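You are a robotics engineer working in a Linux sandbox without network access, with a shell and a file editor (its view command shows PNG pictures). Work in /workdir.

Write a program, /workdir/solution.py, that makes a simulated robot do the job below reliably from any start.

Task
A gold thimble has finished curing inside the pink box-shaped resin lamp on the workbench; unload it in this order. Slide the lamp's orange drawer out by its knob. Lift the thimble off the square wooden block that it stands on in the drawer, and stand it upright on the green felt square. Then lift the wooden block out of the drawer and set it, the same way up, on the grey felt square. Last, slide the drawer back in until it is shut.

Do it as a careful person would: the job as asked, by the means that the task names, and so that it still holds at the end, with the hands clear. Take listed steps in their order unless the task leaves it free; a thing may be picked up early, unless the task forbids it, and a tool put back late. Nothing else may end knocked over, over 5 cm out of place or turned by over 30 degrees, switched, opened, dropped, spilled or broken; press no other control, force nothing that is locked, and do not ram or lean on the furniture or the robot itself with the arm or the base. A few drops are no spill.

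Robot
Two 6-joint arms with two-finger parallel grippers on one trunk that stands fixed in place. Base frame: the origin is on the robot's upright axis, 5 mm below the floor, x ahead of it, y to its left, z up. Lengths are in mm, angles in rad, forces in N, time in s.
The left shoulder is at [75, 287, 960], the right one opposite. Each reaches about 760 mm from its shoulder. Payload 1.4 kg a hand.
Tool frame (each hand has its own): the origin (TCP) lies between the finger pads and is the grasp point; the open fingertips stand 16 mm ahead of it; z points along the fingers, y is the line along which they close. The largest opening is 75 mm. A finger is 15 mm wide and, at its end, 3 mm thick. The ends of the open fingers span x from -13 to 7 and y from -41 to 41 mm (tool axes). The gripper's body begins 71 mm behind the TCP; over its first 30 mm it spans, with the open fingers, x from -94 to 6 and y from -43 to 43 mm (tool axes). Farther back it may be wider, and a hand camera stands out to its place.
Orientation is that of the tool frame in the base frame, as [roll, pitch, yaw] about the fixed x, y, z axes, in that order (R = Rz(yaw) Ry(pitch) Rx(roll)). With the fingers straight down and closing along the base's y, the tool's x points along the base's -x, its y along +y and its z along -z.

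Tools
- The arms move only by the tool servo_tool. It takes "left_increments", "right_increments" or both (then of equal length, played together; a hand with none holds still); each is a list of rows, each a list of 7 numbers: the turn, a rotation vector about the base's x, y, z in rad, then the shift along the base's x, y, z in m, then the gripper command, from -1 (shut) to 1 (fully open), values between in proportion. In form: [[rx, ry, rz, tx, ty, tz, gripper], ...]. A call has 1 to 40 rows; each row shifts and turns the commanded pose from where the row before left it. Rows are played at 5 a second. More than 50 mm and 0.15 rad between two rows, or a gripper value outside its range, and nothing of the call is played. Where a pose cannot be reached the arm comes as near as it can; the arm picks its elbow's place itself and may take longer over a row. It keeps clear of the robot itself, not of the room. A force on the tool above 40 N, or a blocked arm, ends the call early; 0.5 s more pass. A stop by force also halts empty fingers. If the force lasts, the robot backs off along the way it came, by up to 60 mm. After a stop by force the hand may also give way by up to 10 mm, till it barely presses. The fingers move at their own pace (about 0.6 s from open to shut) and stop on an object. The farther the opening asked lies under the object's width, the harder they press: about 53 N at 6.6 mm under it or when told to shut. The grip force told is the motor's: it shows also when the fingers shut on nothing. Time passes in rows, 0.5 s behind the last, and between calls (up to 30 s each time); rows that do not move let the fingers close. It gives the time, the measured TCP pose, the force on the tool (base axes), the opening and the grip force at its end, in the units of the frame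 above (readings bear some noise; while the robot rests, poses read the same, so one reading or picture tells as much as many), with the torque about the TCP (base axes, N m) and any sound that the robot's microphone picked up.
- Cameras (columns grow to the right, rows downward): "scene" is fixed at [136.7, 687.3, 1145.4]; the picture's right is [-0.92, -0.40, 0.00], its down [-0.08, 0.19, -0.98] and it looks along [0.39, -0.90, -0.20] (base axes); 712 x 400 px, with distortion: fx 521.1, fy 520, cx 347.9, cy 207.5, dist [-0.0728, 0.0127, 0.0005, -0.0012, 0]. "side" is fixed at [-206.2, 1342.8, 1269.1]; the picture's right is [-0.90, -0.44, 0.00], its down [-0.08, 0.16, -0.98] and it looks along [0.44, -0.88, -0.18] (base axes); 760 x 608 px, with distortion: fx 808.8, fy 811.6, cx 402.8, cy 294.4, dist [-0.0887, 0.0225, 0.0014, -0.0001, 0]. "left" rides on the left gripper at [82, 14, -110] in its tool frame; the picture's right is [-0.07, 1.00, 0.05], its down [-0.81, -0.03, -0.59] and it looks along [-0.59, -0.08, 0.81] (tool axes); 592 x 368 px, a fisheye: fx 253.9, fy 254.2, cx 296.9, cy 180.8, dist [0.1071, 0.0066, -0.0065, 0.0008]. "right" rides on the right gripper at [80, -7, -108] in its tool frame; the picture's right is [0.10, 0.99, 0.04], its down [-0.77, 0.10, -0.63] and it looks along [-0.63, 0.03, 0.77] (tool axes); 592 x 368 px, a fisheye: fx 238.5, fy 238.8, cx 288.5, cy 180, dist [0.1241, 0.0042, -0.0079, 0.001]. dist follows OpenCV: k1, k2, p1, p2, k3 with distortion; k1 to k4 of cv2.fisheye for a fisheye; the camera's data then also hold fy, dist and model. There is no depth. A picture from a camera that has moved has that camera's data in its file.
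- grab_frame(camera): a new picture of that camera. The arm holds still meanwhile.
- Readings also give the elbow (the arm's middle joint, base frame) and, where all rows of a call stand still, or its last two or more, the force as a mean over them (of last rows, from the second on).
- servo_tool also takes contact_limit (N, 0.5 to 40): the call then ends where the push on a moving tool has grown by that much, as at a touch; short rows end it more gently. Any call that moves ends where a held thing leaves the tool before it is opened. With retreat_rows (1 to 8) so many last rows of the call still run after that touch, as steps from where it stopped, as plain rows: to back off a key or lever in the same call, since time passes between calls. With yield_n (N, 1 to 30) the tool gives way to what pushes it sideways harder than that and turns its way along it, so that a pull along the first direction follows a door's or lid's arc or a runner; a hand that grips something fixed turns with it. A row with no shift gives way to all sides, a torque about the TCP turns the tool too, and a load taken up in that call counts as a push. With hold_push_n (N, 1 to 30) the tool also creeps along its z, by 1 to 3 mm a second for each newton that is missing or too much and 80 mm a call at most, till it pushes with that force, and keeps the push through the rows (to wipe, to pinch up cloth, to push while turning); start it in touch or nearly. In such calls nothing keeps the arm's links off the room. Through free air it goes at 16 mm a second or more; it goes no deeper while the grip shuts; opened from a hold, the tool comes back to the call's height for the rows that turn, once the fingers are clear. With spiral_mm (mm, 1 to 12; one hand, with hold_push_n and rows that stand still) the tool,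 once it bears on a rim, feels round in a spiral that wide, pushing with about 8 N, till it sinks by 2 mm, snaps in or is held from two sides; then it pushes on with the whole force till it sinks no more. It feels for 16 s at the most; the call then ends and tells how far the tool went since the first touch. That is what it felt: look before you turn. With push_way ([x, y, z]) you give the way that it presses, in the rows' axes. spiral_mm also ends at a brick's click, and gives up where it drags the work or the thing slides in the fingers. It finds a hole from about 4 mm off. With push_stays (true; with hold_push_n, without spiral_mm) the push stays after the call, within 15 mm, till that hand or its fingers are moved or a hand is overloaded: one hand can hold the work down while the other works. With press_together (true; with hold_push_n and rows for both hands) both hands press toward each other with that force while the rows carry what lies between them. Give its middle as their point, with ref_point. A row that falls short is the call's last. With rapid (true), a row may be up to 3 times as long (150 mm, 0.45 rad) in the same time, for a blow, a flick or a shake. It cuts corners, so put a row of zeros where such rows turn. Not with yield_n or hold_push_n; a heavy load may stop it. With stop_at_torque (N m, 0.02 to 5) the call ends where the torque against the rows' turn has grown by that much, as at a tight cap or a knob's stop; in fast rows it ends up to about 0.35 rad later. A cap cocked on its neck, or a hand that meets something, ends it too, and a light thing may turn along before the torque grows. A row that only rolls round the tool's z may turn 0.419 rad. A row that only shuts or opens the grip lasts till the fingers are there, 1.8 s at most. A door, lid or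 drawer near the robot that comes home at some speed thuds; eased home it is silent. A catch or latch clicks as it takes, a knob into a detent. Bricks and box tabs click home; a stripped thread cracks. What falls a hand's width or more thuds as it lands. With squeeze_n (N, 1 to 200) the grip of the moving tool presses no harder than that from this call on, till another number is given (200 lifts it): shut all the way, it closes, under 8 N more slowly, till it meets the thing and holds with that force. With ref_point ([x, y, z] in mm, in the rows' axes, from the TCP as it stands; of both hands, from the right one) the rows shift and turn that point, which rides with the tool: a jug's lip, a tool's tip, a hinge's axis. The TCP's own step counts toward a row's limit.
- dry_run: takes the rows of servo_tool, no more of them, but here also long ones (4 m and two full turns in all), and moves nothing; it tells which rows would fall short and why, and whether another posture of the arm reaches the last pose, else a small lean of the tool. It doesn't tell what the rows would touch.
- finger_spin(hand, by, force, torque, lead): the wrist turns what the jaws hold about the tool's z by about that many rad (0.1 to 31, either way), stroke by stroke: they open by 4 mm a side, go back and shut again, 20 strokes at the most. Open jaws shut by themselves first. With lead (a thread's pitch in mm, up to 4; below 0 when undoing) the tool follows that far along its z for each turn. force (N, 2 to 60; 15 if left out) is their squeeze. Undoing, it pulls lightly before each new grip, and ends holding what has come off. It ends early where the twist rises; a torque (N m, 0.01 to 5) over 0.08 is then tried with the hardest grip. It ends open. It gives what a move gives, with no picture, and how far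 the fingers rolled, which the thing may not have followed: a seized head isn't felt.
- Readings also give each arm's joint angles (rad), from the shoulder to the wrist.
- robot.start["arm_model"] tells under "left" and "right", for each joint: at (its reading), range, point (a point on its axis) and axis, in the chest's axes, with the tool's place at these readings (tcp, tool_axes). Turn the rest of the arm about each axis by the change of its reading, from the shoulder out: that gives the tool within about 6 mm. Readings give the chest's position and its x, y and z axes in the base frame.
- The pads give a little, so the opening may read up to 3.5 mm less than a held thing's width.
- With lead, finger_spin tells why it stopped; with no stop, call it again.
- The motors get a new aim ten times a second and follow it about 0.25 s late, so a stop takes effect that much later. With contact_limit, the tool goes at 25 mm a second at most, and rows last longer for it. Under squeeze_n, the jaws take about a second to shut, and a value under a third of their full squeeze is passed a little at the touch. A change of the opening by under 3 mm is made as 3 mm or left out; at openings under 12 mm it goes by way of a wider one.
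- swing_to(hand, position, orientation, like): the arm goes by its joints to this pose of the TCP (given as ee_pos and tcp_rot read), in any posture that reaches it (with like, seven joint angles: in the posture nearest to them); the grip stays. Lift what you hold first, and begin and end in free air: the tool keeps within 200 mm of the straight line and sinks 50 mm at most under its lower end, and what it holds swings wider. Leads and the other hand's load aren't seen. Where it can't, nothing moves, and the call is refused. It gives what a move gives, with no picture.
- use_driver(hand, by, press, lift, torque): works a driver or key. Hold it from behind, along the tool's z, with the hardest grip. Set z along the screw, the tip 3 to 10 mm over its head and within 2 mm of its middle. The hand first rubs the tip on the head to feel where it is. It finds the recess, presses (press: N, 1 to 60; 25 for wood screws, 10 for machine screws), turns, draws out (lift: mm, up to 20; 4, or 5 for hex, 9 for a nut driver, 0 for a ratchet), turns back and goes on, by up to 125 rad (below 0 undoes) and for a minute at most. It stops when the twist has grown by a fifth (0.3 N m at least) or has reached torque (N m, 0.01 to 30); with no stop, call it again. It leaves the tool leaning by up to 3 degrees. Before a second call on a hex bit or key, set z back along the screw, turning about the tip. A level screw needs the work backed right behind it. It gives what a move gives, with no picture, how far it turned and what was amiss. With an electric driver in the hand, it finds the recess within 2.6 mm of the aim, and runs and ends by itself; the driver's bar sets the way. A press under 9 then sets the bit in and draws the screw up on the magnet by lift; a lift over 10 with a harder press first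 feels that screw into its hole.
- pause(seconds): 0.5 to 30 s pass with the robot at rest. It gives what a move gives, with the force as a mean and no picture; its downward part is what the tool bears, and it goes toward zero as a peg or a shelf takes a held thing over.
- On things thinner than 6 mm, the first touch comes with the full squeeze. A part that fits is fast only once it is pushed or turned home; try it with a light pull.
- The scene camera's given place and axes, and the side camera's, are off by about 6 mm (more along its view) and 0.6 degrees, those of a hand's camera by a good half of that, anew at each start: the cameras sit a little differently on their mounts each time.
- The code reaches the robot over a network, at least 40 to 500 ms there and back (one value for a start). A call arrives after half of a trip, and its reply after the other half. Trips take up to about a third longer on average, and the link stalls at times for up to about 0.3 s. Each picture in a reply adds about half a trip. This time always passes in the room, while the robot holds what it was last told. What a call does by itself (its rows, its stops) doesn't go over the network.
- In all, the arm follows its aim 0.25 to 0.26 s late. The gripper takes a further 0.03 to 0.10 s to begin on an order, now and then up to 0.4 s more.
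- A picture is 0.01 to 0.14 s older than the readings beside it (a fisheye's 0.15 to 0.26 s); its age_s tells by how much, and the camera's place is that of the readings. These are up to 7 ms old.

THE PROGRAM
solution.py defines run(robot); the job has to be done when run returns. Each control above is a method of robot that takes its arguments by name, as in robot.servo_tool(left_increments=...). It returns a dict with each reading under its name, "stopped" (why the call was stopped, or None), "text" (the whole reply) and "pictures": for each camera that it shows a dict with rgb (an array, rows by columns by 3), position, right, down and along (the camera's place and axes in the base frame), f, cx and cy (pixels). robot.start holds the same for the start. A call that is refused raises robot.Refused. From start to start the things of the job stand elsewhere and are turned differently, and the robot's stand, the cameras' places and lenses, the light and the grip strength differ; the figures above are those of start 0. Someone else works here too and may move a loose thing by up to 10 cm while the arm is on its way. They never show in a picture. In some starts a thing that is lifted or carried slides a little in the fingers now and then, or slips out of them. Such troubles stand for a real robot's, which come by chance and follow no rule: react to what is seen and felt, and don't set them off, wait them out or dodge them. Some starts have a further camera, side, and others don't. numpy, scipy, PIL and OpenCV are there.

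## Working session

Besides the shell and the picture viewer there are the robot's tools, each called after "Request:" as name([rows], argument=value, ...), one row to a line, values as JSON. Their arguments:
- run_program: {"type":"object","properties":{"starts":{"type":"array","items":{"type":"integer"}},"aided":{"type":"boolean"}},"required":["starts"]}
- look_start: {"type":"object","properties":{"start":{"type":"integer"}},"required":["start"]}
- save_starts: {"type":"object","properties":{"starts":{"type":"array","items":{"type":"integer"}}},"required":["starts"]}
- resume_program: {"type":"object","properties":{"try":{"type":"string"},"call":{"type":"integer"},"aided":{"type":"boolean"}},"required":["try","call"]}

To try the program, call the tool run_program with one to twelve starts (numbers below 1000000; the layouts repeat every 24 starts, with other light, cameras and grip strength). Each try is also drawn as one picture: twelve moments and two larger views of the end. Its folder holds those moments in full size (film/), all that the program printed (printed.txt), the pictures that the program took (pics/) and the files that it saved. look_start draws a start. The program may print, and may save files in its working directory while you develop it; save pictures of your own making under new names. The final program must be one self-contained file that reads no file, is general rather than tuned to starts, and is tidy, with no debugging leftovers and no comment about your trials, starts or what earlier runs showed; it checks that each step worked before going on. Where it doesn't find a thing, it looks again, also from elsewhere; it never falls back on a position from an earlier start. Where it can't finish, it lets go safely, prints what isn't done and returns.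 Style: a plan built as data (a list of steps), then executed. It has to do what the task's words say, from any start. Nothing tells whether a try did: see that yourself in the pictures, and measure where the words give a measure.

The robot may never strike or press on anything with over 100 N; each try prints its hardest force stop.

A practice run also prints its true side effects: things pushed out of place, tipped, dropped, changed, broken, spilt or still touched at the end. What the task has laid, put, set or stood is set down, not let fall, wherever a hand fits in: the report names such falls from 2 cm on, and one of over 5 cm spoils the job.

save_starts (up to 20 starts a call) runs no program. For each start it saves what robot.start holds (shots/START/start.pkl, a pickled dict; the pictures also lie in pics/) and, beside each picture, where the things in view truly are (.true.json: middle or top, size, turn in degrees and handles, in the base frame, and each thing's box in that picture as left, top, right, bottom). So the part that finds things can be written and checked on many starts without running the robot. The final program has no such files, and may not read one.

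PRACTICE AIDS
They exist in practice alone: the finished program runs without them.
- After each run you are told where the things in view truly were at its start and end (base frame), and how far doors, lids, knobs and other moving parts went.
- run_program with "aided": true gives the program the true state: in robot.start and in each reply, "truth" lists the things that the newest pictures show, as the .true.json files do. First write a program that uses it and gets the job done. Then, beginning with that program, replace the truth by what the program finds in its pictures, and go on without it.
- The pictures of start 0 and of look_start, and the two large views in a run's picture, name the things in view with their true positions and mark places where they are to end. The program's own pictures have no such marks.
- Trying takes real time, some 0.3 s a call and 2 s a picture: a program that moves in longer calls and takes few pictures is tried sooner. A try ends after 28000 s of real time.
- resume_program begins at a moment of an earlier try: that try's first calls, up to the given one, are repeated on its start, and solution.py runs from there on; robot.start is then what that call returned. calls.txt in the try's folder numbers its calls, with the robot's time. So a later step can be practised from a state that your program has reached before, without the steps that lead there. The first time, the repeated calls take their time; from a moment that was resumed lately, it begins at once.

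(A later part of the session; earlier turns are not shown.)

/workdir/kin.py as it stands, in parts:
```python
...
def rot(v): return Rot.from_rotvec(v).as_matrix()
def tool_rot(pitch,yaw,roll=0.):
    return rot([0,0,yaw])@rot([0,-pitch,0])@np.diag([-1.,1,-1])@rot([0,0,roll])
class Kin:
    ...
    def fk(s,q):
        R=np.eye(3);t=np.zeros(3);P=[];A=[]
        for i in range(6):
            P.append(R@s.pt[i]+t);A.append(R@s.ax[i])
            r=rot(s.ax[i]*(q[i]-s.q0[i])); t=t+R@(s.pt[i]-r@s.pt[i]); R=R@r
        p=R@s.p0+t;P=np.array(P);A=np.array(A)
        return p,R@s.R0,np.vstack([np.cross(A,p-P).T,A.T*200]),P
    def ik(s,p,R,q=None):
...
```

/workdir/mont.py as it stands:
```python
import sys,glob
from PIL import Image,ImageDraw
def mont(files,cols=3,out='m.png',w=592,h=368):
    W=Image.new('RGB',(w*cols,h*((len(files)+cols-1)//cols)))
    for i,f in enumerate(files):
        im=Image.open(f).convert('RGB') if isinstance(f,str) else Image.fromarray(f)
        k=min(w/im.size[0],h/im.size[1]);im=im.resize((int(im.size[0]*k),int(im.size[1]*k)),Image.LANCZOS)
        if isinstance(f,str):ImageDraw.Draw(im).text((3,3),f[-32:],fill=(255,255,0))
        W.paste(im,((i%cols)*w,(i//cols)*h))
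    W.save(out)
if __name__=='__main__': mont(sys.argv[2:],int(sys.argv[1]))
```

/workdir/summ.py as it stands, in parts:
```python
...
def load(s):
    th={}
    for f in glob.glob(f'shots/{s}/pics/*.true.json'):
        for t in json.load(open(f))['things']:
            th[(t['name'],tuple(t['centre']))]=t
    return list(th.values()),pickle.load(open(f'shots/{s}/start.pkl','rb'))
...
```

```bash
cd /workdir; python3 -c "import matplotlib" ; cat > a1.py <<'E'
import pickle,numpy as np
np.set_printoptions(linewidth=200,suppress=True,precision=1)
for s in (0,3,7):
    LOG,MOV,st=pickle.load(open(f'runs/004_start{s}/log.pkl','rb'))
    for h in('left','right'):
        M=[m for m in MOV if m['h']==h]
        E=np.array([m['qm']-m['qc'] for m in M])*1000;Q=np.array([m['qc'] for m in M]);dQ=np.diff(Q,axis=0,prepend=Q[:1])
        big=np.array([m['tag']!='small' for m in M])
        print(s,h,'q-qm',np.std([m['q']-m['qm'] for m in M],0)*1000)
        for sg in(1,-1):
            print('  ',sg,np.array([E[big&(sg*dQ[:,j]>0.06),j].mean() for j in range(6)]),np.array([E[big&(sg*dQ[:,j]>0.06),j].std() for j in range(6)]))
        if h=='left' and s==0:
            for m,e in list(zip(M,E))[8:]:
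                print(m['tag'],m['p'],np.array(m['o'][h+'_ee_pos'])-m['p'],e.round(),m['o'][h+'_ft_force'])
E
python3 a1.py
```

```text
0 left q-qm [0.6 0.8 1.4 1.3 1.3 0.8]
   1 [ -2.  -18.   -8.   -8.1  -5.1  -4.5] [2.4 4.8 4.7 5.6 3.9 2.3]
   -1 [ 1.9  6.2 17.5 11.8  3.2  1.3] [4.  8.8 7.  6.5 2.7 3. ]
 [546.2  -1.9 934.5] [-1.7 -1.7  9.9] [  3. -17.  -4.   7.  -4.  -4.] [3.2, -4.7, 3.1]
 [505.8 130.5 971.2] [ 0.4 -0.3 -4.2] [  1.  15. -13.  16.   3.   1.] [5.5, -3.4, 0.5]
 [ 542.5   74.1 1029.5] [-1.7  2.3  1.7] [ -6. -15.  16.  -7. -12.  -5.] [-6.4, 4.3, -3.3]
 [482.6  53.8 980.6] [ 0.7  0.6 -3.7] [-3. 11. -7.  8. -5. -2.] [4.2, -1.8, 2.3]
 [ 486.8   92.2 1022.9] [-2.4 -0.5  4.5] [  5. -24.  24. -13.   7.   2.] [-4.8, 1.2, -2.0]
 [452.1 139.4 926.5] [ 0.   0.1 -2.6] [ 1.  9. -5.  7.  5.  3.] [5.4, -1.7, 1.0]
 [ 446.7   -7.9 1027.1] [-2.1  2.2  1.8] [ -0. -17.  18.  -8.  -1.  -4.] [-4.3, 3.2, -2.8]
small [ 449.7   -7.9 1027.1] [-1.5  1.5  1.8] [  1. -14.  16. -10.   3.  -2.] [-6.5, 5.7, -2.7]
small [ 452.7   -7.9 1027.1] [-2.8  0.6  1.9] [  5. -16.  19. -11.   6.   2.] [-3.4, 2.3, -1.4]
small [ 455.7   -7.9 1027.1] [-2.1 -0.6  2.4] [  6. -12.  13. -11.   8.   2.] [-5.6, 4.1, -2.3]
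small [ 458.7   -7.9 1027.1] [-1.9  0.3  3.1] [  4. -14.  13.  -9.   7.   1.] [-1.9, 0.2, 0.0]
small [ 455.7   -7.9 1027.1] [ 0.4 -0.2  3.2] [ 1. -6.  2. -7.  5. -1.] [-1.1, 0.4, 0.1]
small [ 452.7   -7.9 1027.1] [ 3.1 -0.1  3.1] [-4.  1. -7. -7. -0. -5.] [2.3, -2.9, 1.0]
small [ 449.7   -7.9 1027.1] [ 3.   0.2 -1.6] [-4.  9. -6. -3. -2. -6.] [3.3, -3.4, 0.6]
small [ 446.7   -7.9 1027.1] [ 1.6  1.1 -4. ] [-5.  8.  2. -2. -5. -7.] [5.3, -3.1, 1.8]
small [ 443.7   -7.9 1027.1] [ 1.4  0.4 -4.1] [-4. 10. -2.  1. -7. -6.] [1.8, 0.0, -0.1]
small [ 440.7   -7.9 1027.1] [ 1.5  0.4 -4.3] [-4. 10. -2.  0. -5. -5.] [2.5, -1.9, 1.1]
small [ 437.7   -7.9 1027.1] [ 2.   0.2 -3.6] [-5. 12. -6.  3. -8. -6.] [4.6, -3.6, 1.7]
small [ 434.7   -7.9 1027.1] [ 1.2  1.1 -4.6] [-6.  9.  1.  1. -9. -6.] [3.6, -2.1, -0.2]
small [ 437.7   -7.9 1027.1] [-1.2  1.7 -4.9] [-2.  2.  9.  3. -6. -4.] [0.9, 0.0, -1.7]
small [ 440.7   -7.9 1027.1] [-3.2  2.5 -4.8] [ 1. -6. 18.  1. -0.  1.] [-2.7, 2.5, -2.6]
small [ 443.7   -7.9 1027.1] [-4.2  1.4 -1. ] [  5. -13.  18.  -1.   4.   4.] [-3.4, 1.7, -1.6]
small [ 446.7   -7.9 1027.1] [-3.4  2.1  1.3] [  2. -17.  17.  -2.   3.   3.] [-3.1, 2.7, -1.9]
small [ 446.7   -4.9 1027.1] [-1.6  1.   1.2] [ 2. -7.  4.  3.  3.  3.] [-3.2, 1.8, -2.1]
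small [ 446.7   -1.9 1027.1] [-1.1 -0.5  0.6] [ 4. -0. -3.  5.  6.  4.] [4.2, -4.4, 2.1]
small [ 446.7    1.1 1027.1] [-0.6 -1.2 -1.6] [ 4.  7. -6.  7.  6.  3.] [2.7, -3.4, 1.2]
small [ 446.7    4.1 1027.1] [-1.7 -1.2 -3.4] [ 6.  8. -4. 10.  6.  4.] [2.9, -4.8, 1.5]
small [ 446.7    1.1 1027.1] [-1.8  1.5 -3.6] [1. 1. 4. 8. 2. 1.] [0.5, -0.7, 0.1]
small [ 446.7   -1.9 1027.1] [-2.6  3.5 -3.7] [-2. -6. 15.  5. -2. -2.] [-2.8, 2.9, -1.3]
small [ 446.7   -4.9 1027.1] [-2.3  4.5 -0.5] [ -4. -14.  16.   3.  -3.  -5.] [-3.9, 5.9, -2.6]
small [ 446.7   -7.9 1027.1] [-2.1  4.1  1.2] [ -5. -17.  17.  -1.  -7.  -7.] [-1.2, 2.8, -1.5]
small [ 446.7  -10.9 1027.1] [-0.9  3.4  1.9] [ -6. -15.  13.  -3.  -9.  -6.] [-4.2, 4.0, -1.9]
small [ 446.7  -13.9 1027.1] [-0.9  2.5  2.2] [ -5. -14.  13.  -5.  -8.  -5.] [-2.7, 4.6, -1.5]
small [ 446.7  -16.9 1027.1] [-0.   3.   2.1] [ -7. -14.  15. -10.  -9.  -7.] [-1.2, 3.4, -1.0]
small [ 446.7  -19.9 1027.1] [-0.2  3.1  2.4] [ -7. -15.  15.  -9.  -9.  -7.] [-2.7, 4.0, -2.8]
small [ 446.7  -16.9 1027.1] [0.1 0.6 2.5] [-3. -7.  4. -5. -6. -4.] [0.3, 1.0, -0.3]
small [ 446.7  -13.9 1027.1] [ 1.  -1.4  2.3] [ 0.  2. -7. -2. -1.  1.] [2.1, -1.2, 1.6]
small [ 446.7  -10.9 1027.1] [-0.3 -2.3 -2.2] [ 4.  9. -6.  2.  2.  3.] [2.7, -2.9, 0.8]
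small [ 446.7   -7.9 1027.1] [-0.1 -1.1 -3.4] [ 3. 10. -4.  4.  4.  3.] [4.2, -4.1, 1.6]
small [ 446.7   -7.9 1030.1] [-0.4 -0.7 -6. ] [ 3.  8.  8. -6.  6.  4.] [0.0, 0.7, -1.4]
small [ 446.7   -7.9 1033.1] [-1.1  0.3 -9.1] [  2.   7.  19. -12.   3.   2.] [0.1, -0.6, -2.1]
small [ 446.7   -7.9 1036.1] [-0.6  0.4 -9.3] [  1.   8.  18. -12.   4.   3.] [-0.2, -1.3, -1.7]
small [ 446.7   -7.9 1039.1] [-0.6  0.5 -8.5] [ 1.  7. 16. -9.  4.  3.] [-0.5, 0.1, -2.1]
small [ 446.7   -7.9 1036.1] [-0.8  0.2 -5.5] [2. 8. 3. 3. 4. 3.] [0.4, -1.2, 0.1]
small [ 446.7   -7.9 1033.1] [-0.5 -0.  -3.2] [ 1.  7. -2.  6.  2.  1.] [-0.2, -1.6, 0.3]
small [ 446.7   -7.9 1030.1] [-0.2 -0.1 -1.8] [  1.   8. -10.  13.   3.   3.] [3.6, -3.0, 2.1]
small [ 446.7   -7.9 1027.1] [-0.5 -0.4 -1.7] [  2.   8. -10.  13.   4.   2.] [1.6, -3.3, 1.5]
small [ 446.7   -7.9 1024.1] [-0.4 -0.4 -1. ] [  2.   8. -13.  16.   4.   3.] [2.6, -2.5, 2.3]
small [ 446.7   -7.9 1021.1] [-0.6  0.1 -2.1] [ 1.  8. -9. 14.  2.  2.] [2.7, -2.9, 0.7]
small [ 446.7   -7.9 1018.1] [-1.2  0.2 -2.4] [ 3.  6. -6. 14.  5.  4.] [2.4, -2.7, 1.6]
small [ 446.7   -7.9 1015.1] [-0.7  0.4 -0.9] [ 1.  5. -9. 15.  2.  2.] [2.0, -3.6, 1.3]
small [ 446.7   -7.9 1018.1] [-0.6  0.5 -3.9] [1. 6. 2. 3. 2. 2.] [1.6, -3.0, 0.8]
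small [ 446.7   -7.9 1021.1] [-0.9  0.8 -7.2] [ 1.  8. 10. -2.  3.  3.] [-0.4, 0.0, -3.1]
small [ 446.7   -7.9 1024.1] [-0.7  0.4 -7.5] [  1.   6.  16. -11.   1.   1.] [-3.2, 3.3, -3.6]
small [ 446.7   -7.9 1027.1] [-0.3 -0.1 -7.4] [  2.   7.  15. -13.   5.   3.] [-0.9, 0.3, -2.2]
 [ 380.  260. 1060.] [-0.8  2.3 -1.7] [ -6. -10.  18. -12.   1.  -5.] [-5.0, -0.9, -5.1]
0 right q-qm [0.6 1.  1.3 1.5 1.  0.8]
   1 [ -3.3 -16.3  -7.2  -5.5  -7.7  -3.4] [1.2 6.2 7.5 5.9 4.3 2.4]
   -1 [ 3.1 13.6 13.   2.8  6.   6.6] [ 2.2  4.1 13.5 10.6  2.8  3.4]
3 left q-qm [0.7 0.9 1.7 1.7 1.  1.1]
   1 [ -3.6 -14.5  -1.6  -9.9  -7.2  -1.7] [1.8 4.9 8.1 5.6 0.9 1.8]
   -1 [ 4.8 11.7 15.8  6.7  6.9  5.9] [3.  2.3 9.2 5.4 2.  3.5]
3 right q-qm [0.7 1.  1.8 1.7 1.2 0.8]
   1 [-1.7 -8.   1.3 -3.7 -6.6 -4.9] [ 1.2  9.3 12.2 15.1  2.4  1.8]
   -1 [2.2 5.9 3.4 5.6 5.3 4.1] [ 0.5  3.3 25.1  8.8  2.6  1.9]
7 left q-qm [0.6 1.4 2.5 1.8 1.  0.8]
   1 [-4.3 -6.6 -7.1  1.5 -6.4 -5.4] [ 2.2 14.5  5.2 15.5  3.9  3.2]
   -1 [ 3.8 14.4 -4.4  6.2  7.1  5.1] [ 3.4  6.9 32.7  8.7  4.9  2.8]
7 right q-qm [0.6 0.9 1.4 1.2 0.8 0.7]
   1 [-2.1 -9.9 -7.9 -8.3 -8.1 -5.4] [ 2.1  9.5  4.1 11.2  2.7  2.7]
   -1 [ 3.  11.4  8.7  5.4  8.4  9. ] [ 5.4  8.2 19.8  1.8  4.1  3.6]Traceback (most recent call last):
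  File "<string>", line 1, in <module>
    import matplotlib
ModuleNotFoundError: No module named 'matplotlib'
```

```bash
cd /workdir; cat > cam.py <<'E'
import numpy as np,cv2
class Cam:
    def __init__(s,pic):
        s.rgb=pic['rgb'];s.p=np.array(pic['position'],float)
        R=np.array([pic['right'],pic['down'],pic['along']],float).T;u,_,v=np.linalg.svd(R);s.R=u@v
        s.f=np.array([pic['f'],pic.get('fy',pic['f'])]);s.c=np.array([pic['cx'],pic['cy']]);s.d=np.array(pic.get('dist',np.zeros(5)),float);s.fish=pic.get('model')=='fisheye'
    def proj(s,P):
        X=(np.atleast_2d(P)-s.p)@s.R
        if s.fish:
            r=np.hypot(X[:,0],X[:,1])+1e-9;t=np.arctan2(r,X[:,2]);d=s.d
            return X[:,:2]*(t*(1+d[0]*t**2+d[1]*t**4+d[2]*t**6+d[3]*t**8)/r)[:,None]*s.f+s.c
        x,y=X[:,0]/X[:,2],X[:,1]/X[:,2];r=x*x+y*y;k1,k2,p1,p2,k3=s.d;g=1+k1*r+k2*r*r+k3*r**3
        return np.c_[x*g+2*p1*x*y+p2*(r+2*x*x),y*g+p1*(r+2*y*y)+2*p2*x*y]*s.f+s.c
E
cat > a2.py <<'E'
import pickle,numpy as np,cv2
from cam import *
from mont import mont
ims=[]
for s in (0,3,7):
    LOG,MOV,st=pickle.load(open(f'runs/004_start{s}/log.pkl','rb'))
    for i in (0,1,4,13):
        o=LOG[i];c=Cam(list(o['pictures'].values())[0]);im=c.rgb.copy()
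        for t in o['truth']:
            if t['name'] in('felt patch','resin pendant','felt flower','resin lamp tray','tape cassette'):
                P=t['handles'][0] if 'handles' in t else t['centre']
                cv2.drawMarker(im,tuple(c.proj(P)[0].round().astype(int).tolist()),(0,0,255),0,9,2)
            if t['name']=='resin lamp':print(t)
        ims.append(im)
mont([ims[4*j+i] for i in range(4) for j in range(3)],3)
E
python3 a2.py
```

```text
{'name': 'resin lamp', 'centre': [765.0, 16.0, 910.0], 'size': [182.0, 162.0, 90.0], 'yaw': -92.0, 'tilt': 0, 'foot_top_z': [865.0, 955.0]}
{'name': 'resin lamp', 'centre': [765.0, 16.0, 910.0], 'size': [182.0, 162.0, 90.0], 'yaw': -92.0, 'tilt': 0, 'foot_top_z': [865.0, 955.0]}
{'name': 'resin lamp', 'centre': [736.0, -36.0, 907.0], 'size': [182.0, 162.0, 90.0], 'yaw': -89.0, 'tilt': 0, 'foot_top_z': [862.0, 952.0]}
{'name': 'resin lamp', 'centre': [736.0, -36.0, 907.0], 'size': [182.0, 162.0, 90.0], 'yaw': -89.0, 'tilt': 0, 'foot_top_z': [862.0, 952.0]}
{'name': 'resin lamp', 'centre': [760.0, 45.0, 899.0], 'size': [182.0, 162.0, 90.0], 'yaw': -89.0, 'tilt': 0, 'foot_top_z': [854.0, 944.0]}
{'name': 'resin lamp', 'centre': [760.0, 45.0, 899.0], 'size': [182.0, 162.0, 90.0], 'yaw': -89.0, 'tilt': 0, 'foot_top_z': [854.0, 944.0]}
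```

View /workdir/m.png

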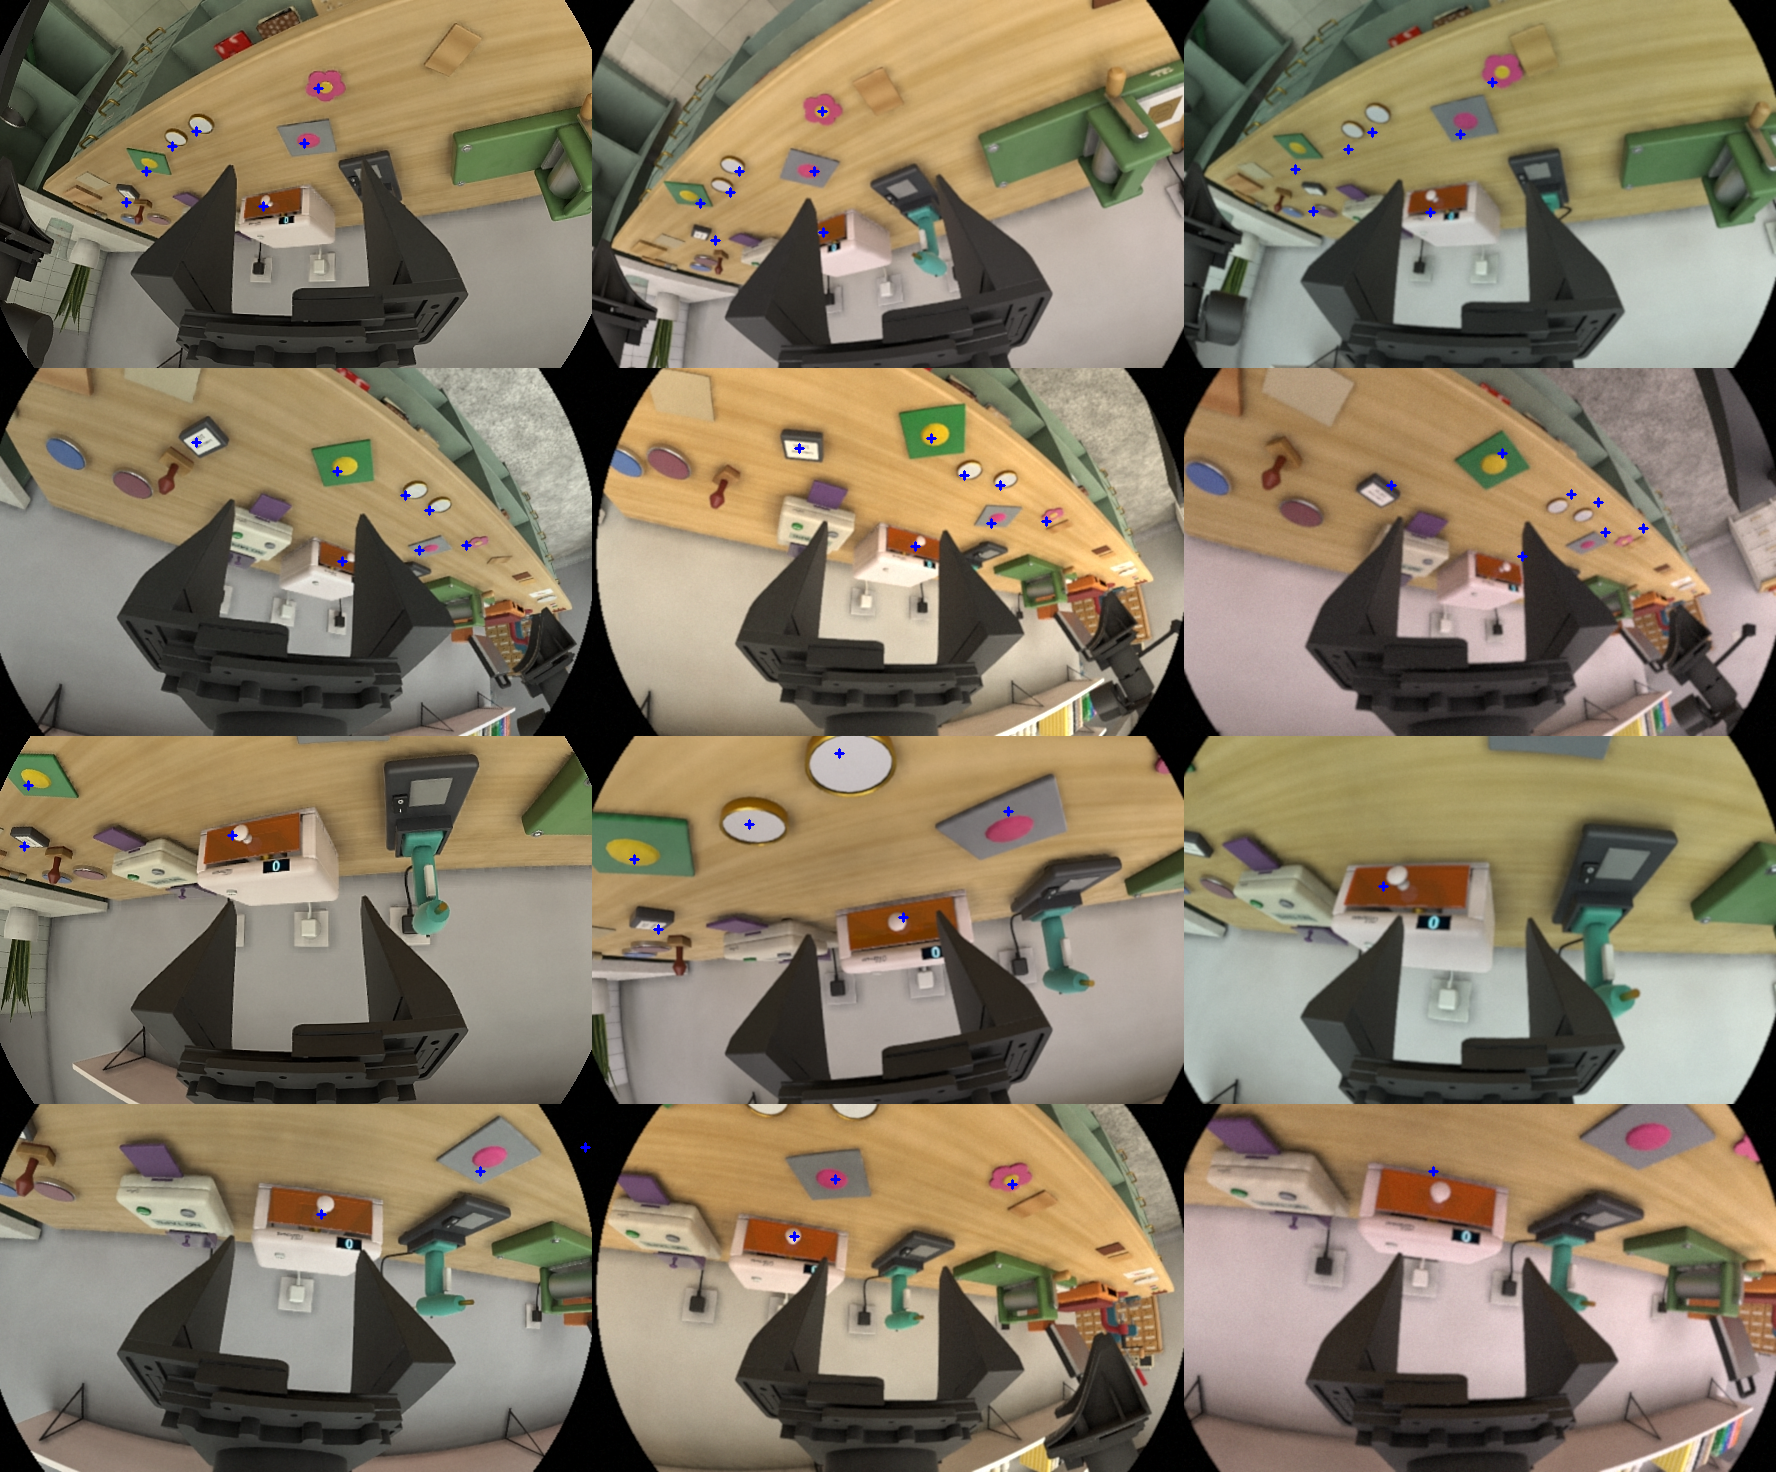

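```bash
cd /workdir; cat > a3.py <<'E'
import pickle,numpy as np,cv2
from cam import *
from mont import mont
def view(c,T,half,size=(600,400),up=(0,0,1)):
    z=np.array(T,float)-c.p;d=np.linalg.norm(z);z/=d;x=np.cross(z,up);x/=np.linalg.norm(x);y=np.cross(z,x)
    u,v=np.meshgrid(np.arange(size[0])-size[0]/2,np.arange(size[1])-size[1]/2);k=half/(size[0]/2)
    P=np.array(T)+u.reshape(-1,1)*k*x+v.reshape(-1,1)*k*y
    m=c.proj(P).reshape(size[1],size[0],2).astype(np.float32)
    return cv2.remap(c.rgb,m[...,0],m[...,1],cv2.INTER_CUBIC)
if __name__=='__main__':
  ims=[]
  for s in (0,3,7):
    LOG,MOV,st=pickle.load(open(f'runs/004_start{s}/log.pkl','rb'))
    kn=np.array([t for t in st['truth'] if t['name']=='resin lamp tray'][0]['handles'][0])
    C=sorted([Cam(list(o['pictures'].values())[0]) for o in LOG],key=lambda c:np.linalg.norm(c.p-kn))
    for c in (C[0],C[3]): ims.append(view(c,kn+[25,0,10],115))
    ims.append(cv2.resize(((C[0].rgb[120:330,140:455]/255.)**0.6*255).astype(np.uint8),(600,400),interpolation=cv2.INTER_CUBIC))
  mont(ims,3,w=600,h=400)
E
python3 a3.py
```

```text
(no output)
```

View /workdir/m.png

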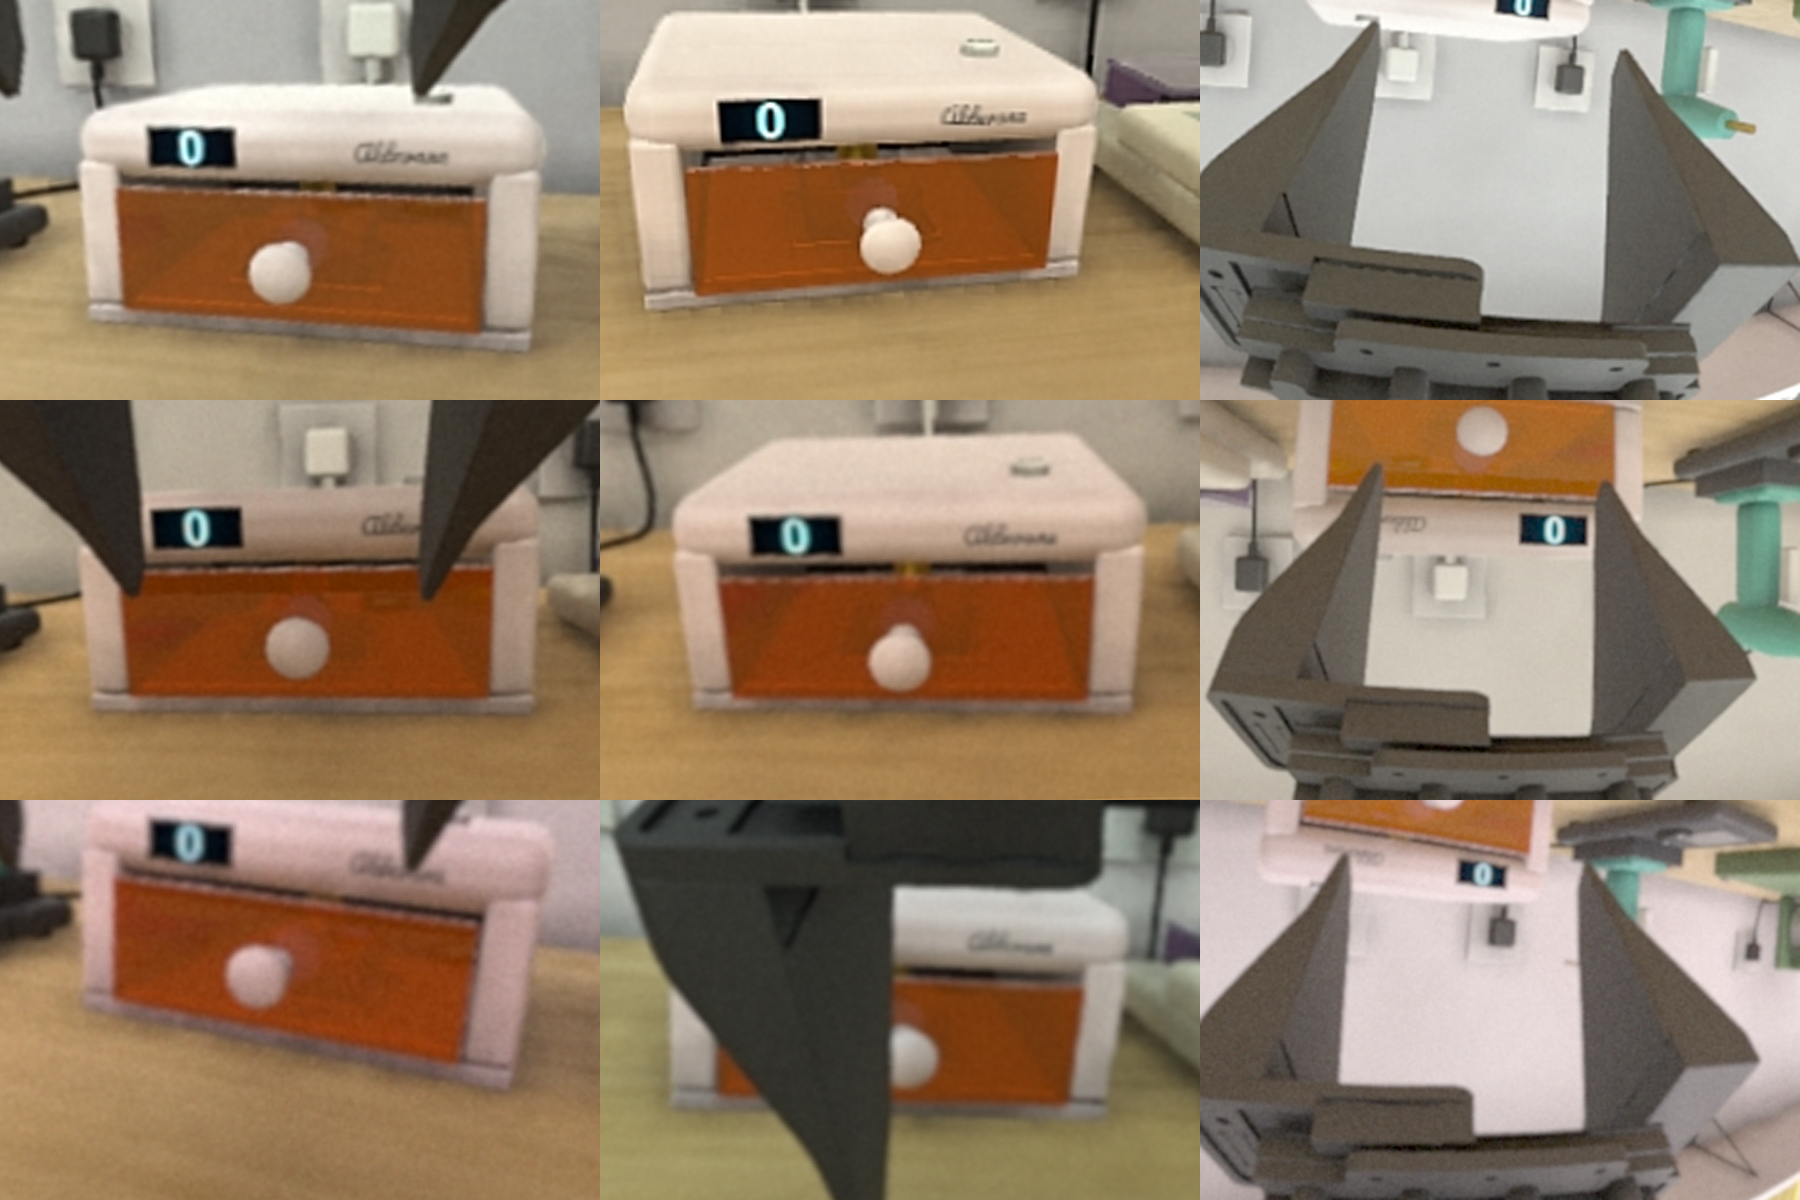

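```bash
cd /workdir; cat > explib.py <<'E'
import pickle,time
LOG=[];D=np.radians
PLAY=np.array([4,12,12,9,6,4])*1e-3
class Arm:
    def __init__(s,robot,h,state):
        s.r=robot;s.h=h;s.st=state;s.grip=1.;s.lag=np.zeros(6)
        s.kin=Kin(robot.start['arm_model'][h],np.array(robot.start['chest position']))
    def pose(s): return np.array(s.st[s.h+'_ee_pos']),Rot.from_euler('xyz',s.st[s.h+'_tcp_rot']).as_matrix()
    def q(s): return np.array(s.st[s.h+'_joint angles'])[s.kin.k]
    def play(s,rows,**kw):
        o=s.r.servo_tool(**{s.h+'_increments':rows},**kw);s.st.update(o)
        ex={k:v for k,v in o.items() if k not in s.r.start and 'allow a turn' not in k}
        if ex or o['stopped']:print('   !',o['stopped'],ex)
        return o
    def go(s,p,R,width=None,step=25,tag='',fix=0,**kw):
        if width is not None:s.grip=width/37.5-1
        p0,R0=s.pose();p=np.array(p,float);d=p-p0;w=Rot.from_matrix(R@R0.T).as_rotvec()
        n=int(max(1,np.ceil(np.linalg.norm(d)/step),np.ceil(np.linalg.norm(w)/0.08)))
        q=s.kin.ik(p0,R0,s.q());pc,Rc=s.kin.fk(q+s.lag)[:2];rows=[]
        for i in range(1,n+1):
            qn=s.kin.ik(p0+d*i/n,rot(w*i/n)@R0,q)
            s.lag=np.clip(s.lag+6*(qn-q),-PLAY,PLAY);q=qn
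            pn,Rn=s.kin.fk(q+s.lag)[:2]
            rows.append(list(Rot.from_matrix(Rn@Rc.T).as_rotvec())+list((pn-pc)/1000)+[s.grip]);pc,Rc=pn,Rn
        o=s.play(rows,**kw);pm,Rm=s.pose()
        print(tag,s.h,'t',o['time'],p.round(),'err',(pm-p).round(1),np.degrees(Rot.from_matrix(Rm@R.T).as_rotvec()).round(1),'F',o[s.h+'_ft_force'],'w',o[s.h+'_grip_width'])
        if fix and np.linalg.norm(pm-p)>1.5:s.go(p,R,tag='  fix',fix=fix-1)
        return o
    def width(s,w,n=5,**kw):
        s.grip=w/37.5-1;o=s.play([[0]*6+[s.grip]]*n,**kw);print('grip',o[s.h+'_grip_width'],o[s.h+'_finger_force'],o[s.h+'_ft_force'])
    def look(s,tag='',cam=None):
        o=dict(s.r.grab_frame(camera=cam or s.h));o['tag']=tag;o['last']={k:v for k,v in s.st.items() if k not in('pictures','truth')};LOG.append(o);return o
    def minpitch(s,p,yaw,lo=30):
        for pit in range(lo,80,2):
            q=s.kin.ik(p,tool_rot(D(pit),yaw))
            if q is not None and q[2]>0.6:return pit
        return 99
    def radial(s,p):return np.arctan2(p[1]-s.kin.pt[0][1],p[0]-60)
E
cat kin.py explib.py > solution.py; cat >> solution.py <<'E'
def job(robot):
    st=dict(robot.start)
    tr=[t for t in robot.start['truth'] if t['name']=='resin lamp tray'][0]
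    kn=np.array(tr['handles'][0]);ax=np.array(tr['axis']);yaw=np.arctan2(-ax[1],-ax[0]);Z=np.array([0,0,1.])
    L=Arm(robot,'left',st);Rr=Arm(robot,'right',st)
    def park(A,tag):
        sg=1 if A is L else -1
        A.go([380,sg*240,1050],tool_rot(D(30),-sg*D(35)),width=75,tag='park');return A.look(tag)
    other=lambda A:'right' if A is L else 'left'
    park(L,'survey');park(Rr,'survey')
    A=min((L,Rr),key=lambda A:A.minpitch(kn,yaw));R=tool_rot(D(A.minpitch(kn,yaw,46)),yaw)
    g=kn-R[:,2]*5
    A.go(g+ax*70+Z*70,R);A.look('knob far')
    A.go(g+ax*25+Z*25,R,fix=1);A.look('knob near')
    A.go(g,R,step=8,width=50,fix=2);A.look('knob at');A.width(0,squeeze_n=30);A.look('knob held');A.look('knob held',other(A))
    A.go(g+ax*98,R,step=6,tag='pull');A.look('pulled')
    A.go(g+ax*112,R,step=3,tag='pull2',contact_limit=12);A.look('pulled')
    A.width(60)
    A.go(A.pose()[0]+ax*15+Z*60,R,width=75);A.look('open')
    A.go(kn+ax*110+Z*110,tool_rot(D(A.minpitch(kn+ax*110+Z*110,yaw)),yaw));A.look('open');park(A,'open');o=A.look('open',other(A));A.look('open','scene');A.look('open','side')
    for name,A in(('thimble',Rr),('printing block',L)):
        o=A.look('before')
        t=[t for t in o['truth'] if t['name']==name][0];c=np.array(t['centre']);g=c.copy();g[2]=t['foot_top_z'][1]-5
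        y=yaw if A is L else (yaw+A.radial(c))/2
        pit=A.minpitch(g+Z*45,y,36);R=tool_rot(D(pit),y);print(name,t,pit)
        A.go(g+ax*50+Z*70,R);A.look(name+' far')
        A.go(g+ax*10+Z*35,R,fix=1);A.look(name+' near')
        A.go(g,R,step=8,fix=2,width=75 if A is L else 55);A.look(name+' at');A.look(name+' at',other(A))
        A.width(0,squeeze_n=20);A.look(name+' held')
        A.go(g+Z*(55 if A is L else 35)+ax*8,R,step=8);o=A.look(name+' lifted')
        fe=sorted([t for t in st['truth']+robot.start['truth'] if t['name']=='felt patch'],key=lambda t:t['centre'][1])[-1 if A is L else 0]
        f=np.array(fe['centre']);f[2]=fe['foot_top_z'][1]+t['size'][2]-5
        R=tool_rot(D(min(pit,45)),A.radial(f))
        A.go([f[0]-20,f[1],A.pose()[0][2]],R,step=15);A.look(name+' over')
        A.go(f+Z*25,R,step=10,fix=1);A.look(name+' low');A.look(name+' low',other(A))
        A.go(f-Z*10,R,step=2,contact_limit=5,tag='down');o=A.look(name+' down');print([t for t in o['truth'] if t['name']==name])
        A.width(75);A.look(name+' released')
        A.go(A.pose()[0]+Z*50-R[:,2]*20,R,step=10);o=A.look(name+' after');print([t for t in o['truth'] if t['name']==name])
        park(A,name+' park')
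def run(robot):
    try:job(robot)
    finally:pickle.dump((LOG,dict(robot.start)),open('log.pkl','wb'))
E
```

```text
(no output)
```

Request:
run_program(starts=[1,18], aided=true)

```text
start 1: the program crashed; ended at 75 s after 64 calls; force stops 0; side effects: none; picture: runs/005_start1/film.png
truly, at the start (base frame, mm): resin lamp tray middle [666.0, 16.0, 878.0], slid to 0.0 (shut 0.0, open 105.0); felt patch middle [455.0, -229.0, 862.0], turned -167.0 degrees; printing block middle [672.0, 16.0, 884.0], turned -85.0 degrees; felt patch middle [424.0, 137.0, 862.0], turned 164.0 degrees; resin pendant middle [388.0, -54.0, 863.0], turned -68.0 degrees; leather patch middle [343.0, 570.0, 861.0], turned -85.0 degrees; resin pendant middle [402.0, 18.0, 863.0], turned -103.0 degrees; embosser crank middle [479.0, 572.0, 918.0], turned to 0.0 degrees (shut 0.0, open 1080.0); leather patch middle [335.0, 660.0, 861.0], turned -85.0 degrees; wooden tag middle [426.0, 284.0, 862.0], turned -141.0 degrees; tape cassette middle [490.0, -343.0, 867.0], turned -54.0 degrees; felt flower middle [370.0, 205.0, 862.0], turned -88.0 degrees; embosser roller middle [573.0, 580.0, 933.0], turned to 0.0 degrees (shut 0.0, open 360.0); chipboard tag middle [422.0, -433.0, 861.0], turned -96.0 degrees; label printer text key middle [648.0, -171.0, 911.0], slid to -0.0 (shut 0.0, open 3.0); embosser bed middle [566.0, 655.0, 895.0], slid to 0.0 (shut 0.0, open 200.0)
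truly, at the end (base frame, mm): resin lamp tray middle [550.0, 7.0, 878.0], slid to 105.0 (shut 0.0, open 105.0); thimble middle [461.0, -225.0, 900.0], turned -86.0 degrees; felt patch middle [455.0, -229.0, 862.0], turned -167.0 degrees; printing block middle [464.0, -224.0, 877.0], turned -81.0 degrees; felt patch middle [424.0, 137.0, 862.0], turned 164.0 degrees; tape cassette middle [490.0, -343.0, 867.0], turned -54.0 degrees; resin pendant middle [388.0, -54.0, 863.0], turned -68.0 degrees; chipboard tag middle [422.0, -433.0, 861.0], turned -96.0 degrees; label printer text key middle [648.0, -171.0, 911.0], slid to -0.0 (shut 0.0, open 3.0); label printer print key middle [654.0, -241.0, 911.0], slid to -0.0 (shut 0.0, open 3.0); rubber stamp middle [527.0, -439.0, 894.0], turned -108.0 degrees; resin pendant middle [402.0, 18.0, 863.0], turned -103.0 degrees; label printer middle [689.0, -203.0, 885.0], turned -85.0 degrees; resin lamp start key middle [655.0, -34.0, 951.0], slid to -0.0 (shut 0.0, open 3.0); ink pad middle [667.0, -451.0, 866.0], turned -77.0 degrees; label printer lid middle [773.0, -196.0, 915.0], turned to -0.0 degrees (shut 0.0, open 100.0)
truly, parts that move: resin lamp tray slides from 0 (shut) to 105 (open) mm: 0 at the start, 0 to 105 on the way, 105 at the end; embosser crank turns from 0 (shut) to 1080 (open) degrees: 0 at the start, 0 to 0 on the way, 0 at the end; embosser roller turns from 0 (shut) to 360 (open) degrees: 0 at the start, 0 to 0 on the way, 0 at the end; label printer text key slides from 0 (shut) to 3 (open) mm: -0 at the start, -0 to -0 on the way, -0 at the end; embosser bed slides from 0 (shut) to 200 (open) mm: 0 at the start, 0 to 0 on the way, 0 at the end; glue gun dock power switch turns from -10 (shut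) to 10 (open) degrees: -10 at the start, -10 to -10 on the way, -10 at the end; glue gun trigger slides from 0 (shut) to 9 (open) mm: -0 at the start, -0 to -0 on the way, -0 at the end; label printer print key slides from 0 (shut) to 3 (open) mm: -0 at the start, -0 to -0 on the way, -0 at the end
the tool got {'stopped in row 1 (right hand)': "the force on the tool changed by as much as was asked; the commanded pose now lies on the row's line, as far along as the tool got"}
down right t 57.6 [ 455. -229.  872.] err [ 1.2  3.4 39.8] [ 0.5 -0.3  0. ] F [3.4, 1.8, 0.6] w 49.1
[{'name': 'thimble', 'centre': [460.0, -225.0, 912.0], 'size': [20.0, 19.0, 22.0], 'yaw': -81.0, 'tilt': 6, 'foot_top_z': [900.0, 924.0]}]
   ! None {'left_mean force': [-0.02, -0.34, 0.12], 'right_mean force': [1.98, 0.26, 0.73]}
grip 75.0 0.0 [1.7, 0.5, 0.3]
 right t 62.0 [ 444. -227.  977.] err [2.2 5.1 9.1] [ 0.5 -1.4  0.7] F [-1.0, 0.1, -3.3] w 75.0
[{'name': 'thimble', 'centre': [461.0, -225.0, 900.0], 'size': [20.0, 19.0, 22.0], 'yaw': -86.0, 'tilt': 0, 'foot_top_z': [889.0, 911.0]}]
park right t 64.1 [ 380. -240. 1050.] err [-0.8 -0.8 -1.3] [ 0.3  0.3 -0.6] F [0.6, 0.9, -3.6] w 75.0
printing block {'name': 'printing block', 'centre': [464.0, -224.0, 877.0], 'size': [50.0, 50.0, 24.0], 'yaw': -81.0, 'tilt': 0, 'foot_top_z': [865.0, 889.0]} 99
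 left t 69.5 [ 414. -228.  954.] err [20.1 28.9 12.5] [-14.   -0.2   7. ] F [-0.4, 18.8, 0.5] w 73.9
 left t 71.2 [ 454. -225.  919.] err [-15.1  10.5  49.1] [-8.3 -0.1  5.9] F [-9.5, 8.5, 6.3] w 73.4
  fix left t 72.5 [ 454. -225.  919.] err [-12.2   2.8  50. ] [-4.5 -1.   4.6] F [-17.3, 13.5, 15.8] w 72.9
   ! None {'left hand out of reach, approached as far as the arm can': "row 5 (row 5: the arm would meet the robot's body; short by 7.0 mm and 0.017 rad)"}
 left t 74.5 [ 464. -224.  884.] err [-23.2   0.1  84. ] [-3.5 -2.   3.8] F [-20.8, 8.8, 21.2] w 72.9
Traceback (most recent call last):
  File "solution.py", line 106, in run
    try:job(robot)
        ~~~^^^^^^^
  File "solution.py", line 93, in job
    A.go(g,R,step=8,fix=2,width=75 if A is L else 55);A.look(name+' at');A.look(name+' at',other(A))
    ~~~~^^^^^^^^^^^^^^^^^^^^^^^^^^^^^^^^^^^^^^^^^^^^^
  File "solution.py", line 54, in go
    if fix and np.linalg.norm(pm-p)>1.5:s.go(p,R,tag='  fix',fix=fix-1)
                                        ~~~~^^^^^^^^^^^^^^^^^^^^^^^^^^^
  File "solution.py", line 49, in go
    s.lag=np.clip(s.lag+6*(qn-q),-PLAY,PLAY);q=qn
                           ~~^~
TypeError: unsupported operand type(s) for -: 'NoneType' and 'float'

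start 18: the program ran to its end; ended at 109 s after 87 calls; force stops 1, the hardest at 40 N; side effects: uv lamp was pushed out of place; print block was dragged, not carried; thimble was dragged, not carried; picture: runs/005_start18/film.png
truly, at the start (base frame, mm): resin lamp tray middle [704.0, 10.0, 880.0], slid to 0.0 (shut 0.0, open 105.0); thimble middle [710.0, 9.0, 910.0], turned -92.0 degrees; felt patch middle [479.0, -119.0, 864.0], turned 141.0 degrees; printing block middle [710.0, 9.0, 886.0], turned -92.0 degrees; felt patch middle [524.0, 218.0, 864.0], turned 160.0 degrees; resin pendant middle [417.0, 40.0, 865.0], turned -45.0 degrees; felt flower middle [432.0, 236.0, 864.0], turned -90.0 degrees; resin pendant middle [420.0, -26.0, 865.0], turned -151.0 degrees; wooden tag middle [456.0, 383.0, 864.0], turned -150.0 degrees; tape cassette middle [517.0, -286.0, 869.0], turned -54.0 degrees; chipboard tag middle [451.0, -378.0, 863.0], turned -113.0 degrees; glue gun dock power switch middle [646.0, 202.0, 886.0], turned to -10.0 degrees (shut -10.0, open 10.0); glue gun trigger middle [697.0, 230.0, 961.0], slid to -0.0 (shut 0.0, open 9.0); glue gun dock middle [692.0, 230.0, 881.0], turned -92.0 degrees; label printer text key middle [663.0, -174.0, 913.0], slid to -0.0 (shut 0.0, open 3.0); glue gun middle [722.0, 229.0, 950.0], turned -92.0 degrees
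truly, at the end (base frame, mm): resin lamp tray middle [566.0, 111.0, 880.0], slid to 99.3 (shut 0.0, open 105.0); thimble middle [570.0, 115.0, 910.0], turned -111.0 degrees; felt patch middle [480.0, -118.0, 864.0], turned 141.0 degrees; printing block middle [568.0, 114.0, 886.0], turned -108.0 degrees; felt patch middle [522.0, 221.0, 864.0], turned 160.0 degrees; felt flower middle [432.0, 236.0, 864.0], turned -90.0 degrees; tape cassette middle [517.0, -286.0, 869.0], turned -54.0 degrees; chipboard tag middle [451.0, -378.0, 863.0], turned -113.0 degrees; wooden tag middle [456.0, 383.0, 864.0], turned -150.0 degrees; resin pendant middle [417.0, 40.0, 865.0], turned -45.0 degrees; resin pendant middle [420.0, -26.0, 865.0], turned -151.0 degrees; rubber stamp middle [526.0, -458.0, 896.0], turned -70.0 degrees; label printer print key middle [661.0, -244.0, 913.0], slid to -0.0 (shut 0.0, open 3.0); glue gun dock power switch middle [646.0, 203.0, 886.0], turned to -10.0 degrees (shut -10.0, open 10.0); label printer text key middle [663.0, -174.0, 913.0], slid to -0.0 (shut 0.0, open 3.0); glue gun trigger middle [697.0, 230.0, 961.0], slid to -0.0 (shut 0.0, open 9.0)
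truly, parts that move: resin lamp tray slides from 0 (shut) to 105 (open) mm: 0 at the start, 0 to 99.3 on the way, 99.3 at the end; glue gun dock power switch turns from -10 (shut) to 10 (open) degrees: -10 at the start, -10 to -10 on the way, -10 at the end; glue gun trigger slides from 0 (shut) to 9 (open) mm: -0 at the start, -0 to -0 on the way, -0 at the end; label printer text key slides from 0 (shut) to 3 (open) mm: -0 at the start, -0 to -0 on the way, -0 at the end; label printer print key slides from 0 (shut) to 3 (open) mm: -0 at the start, -0 to -0 on the way, -0 at the end; resin lamp start key slides from 0 (shut) to 3 (open) mm: -0 at the start, -0 to -0 on the way, -0 at the end
0.5] [ 0.9 -0.2  1. ] F [1.0, -2.2, 3.4] w 75.0
   ! None {'stops so far': '1, the hardest at 40 N'}
 left t 80.5 [656.  28. 893.] err [-1.1  3.7 22.6] [ 0.4 -0.5  0.6] F [-3.5, 0.2, 10.9] w 74.8
   ! None {'stops so far': '1, the hardest at 40 N'}
  fix left t 81.4 [656.  28. 893.] err [ 8.1 -2.2 21.3] [-0.9 -2.9  0.4] F [-10.3, 4.2, 11.8] w 74.8
   ! None {'stops so far': '1, the hardest at 40 N'}
  fix left t 82.3 [656.  28. 893.] err [ 9.2 -3.1 20.3] [-1.  -3.2  0.3] F [-8.6, 4.5, 14.2] w 74.8
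   ! None {'left_mean force': [-6.13, 2.39, 12.87], 'right_mean force': [-0.28, 1.01, -2.37], 'stops so far': '1, the hardest at 40 N'}
grip 10.0 2.5 [-12.1, 6.9, 11.5]
   ! None {'stops so far': '1, the hardest at 40 N'}
 left t 91.9 [648.  28. 948.] err [ -3.3  -0.7 -32.6] [-0.9  2.1 -1.3] F [5.4, -0.4, 2.9] w 0.0
   ! None {'stops so far': '1, the hardest at 40 N'}
 left t 96.2 [504. 218. 915.] err [ 15.3 -29.1  -0.2] [-1.4 -4.3 -5.1] F [6.1, -8.0, 4.7] w 0.0
   ! None {'stops so far': '1, the hardest at 40 N'}
 left t 97.8 [524. 218. 911.] err [-19.1  27.5 -27.4] [3.  7.2 3.1] F [2.2, -1.2, 2.3] w 0.0
   ! None {'stops so far': '1, the hardest at 40 N'}
  fix left t 98.9 [524. 218. 911.] err [-21.1   8.3 -18.9] [2.7 5.5 0.5] F [3.1, 0.0, -2.6] w 0.0
   ! stopped in row 2 (left hand): the force on the tool changed by as much as was asked; the commanded pose now lies on the row's line, as far along as the tool got {'stops so far': '1, the hardest at 40 N', 'stopped in row 2 (left hand)': "the force on the tool changed by as much as was asked; the commanded pose now lies on the row's line, as far along as the tool got"}
down left t 101.0 [524. 218. 876.] err [-22.    9.5  11.7] [2.5 5.2 0.6] F [0.0, 0.7, 1.3] w 0.0
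[{'name': 'printing block', 'centre': [568.0, 114.0, 886.0], 'size': [50.0, 50.0, 24.0], 'yaw': -108.0, 'tilt': 0, 'foot_top_z': [874.0, 898.0]}]
   ! None {'left_mean force': [-2.06, 0.36, -0.37], 'right_mean force': [0.16, 0.31, 0.11], 'stops so far': '1, the hardest at 40 N'}
grip 74.6 0.1 [-1.8, 0.5, -0.2]
   ! None {'stops so far': '1, the hardest at 40 N'}
 left t 105.9 [488. 229. 952.] err [ 0.9 -1.5  5.7] [ 0.1 -0.4 -0.2] F [1.7, -1.6, -1.8] w 74.6
[{'name': 'printing block', 'centre': [568.0, 114.0, 886.0], 'size': [50.0, 50.0, 24.0], 'yaw': -108.0, 'tilt': 0, 'foot_top_z': [874.0, 898.0]}]
   ! None {'stops so far': '1, the hardest at 40 N'}
park left t 108.3 [ 380.  240. 1050.] err [1.1 1.7 5.2] [-0.5 -1.   0.1] F [-2.8, -0.6, -4.1] w 74.6
```

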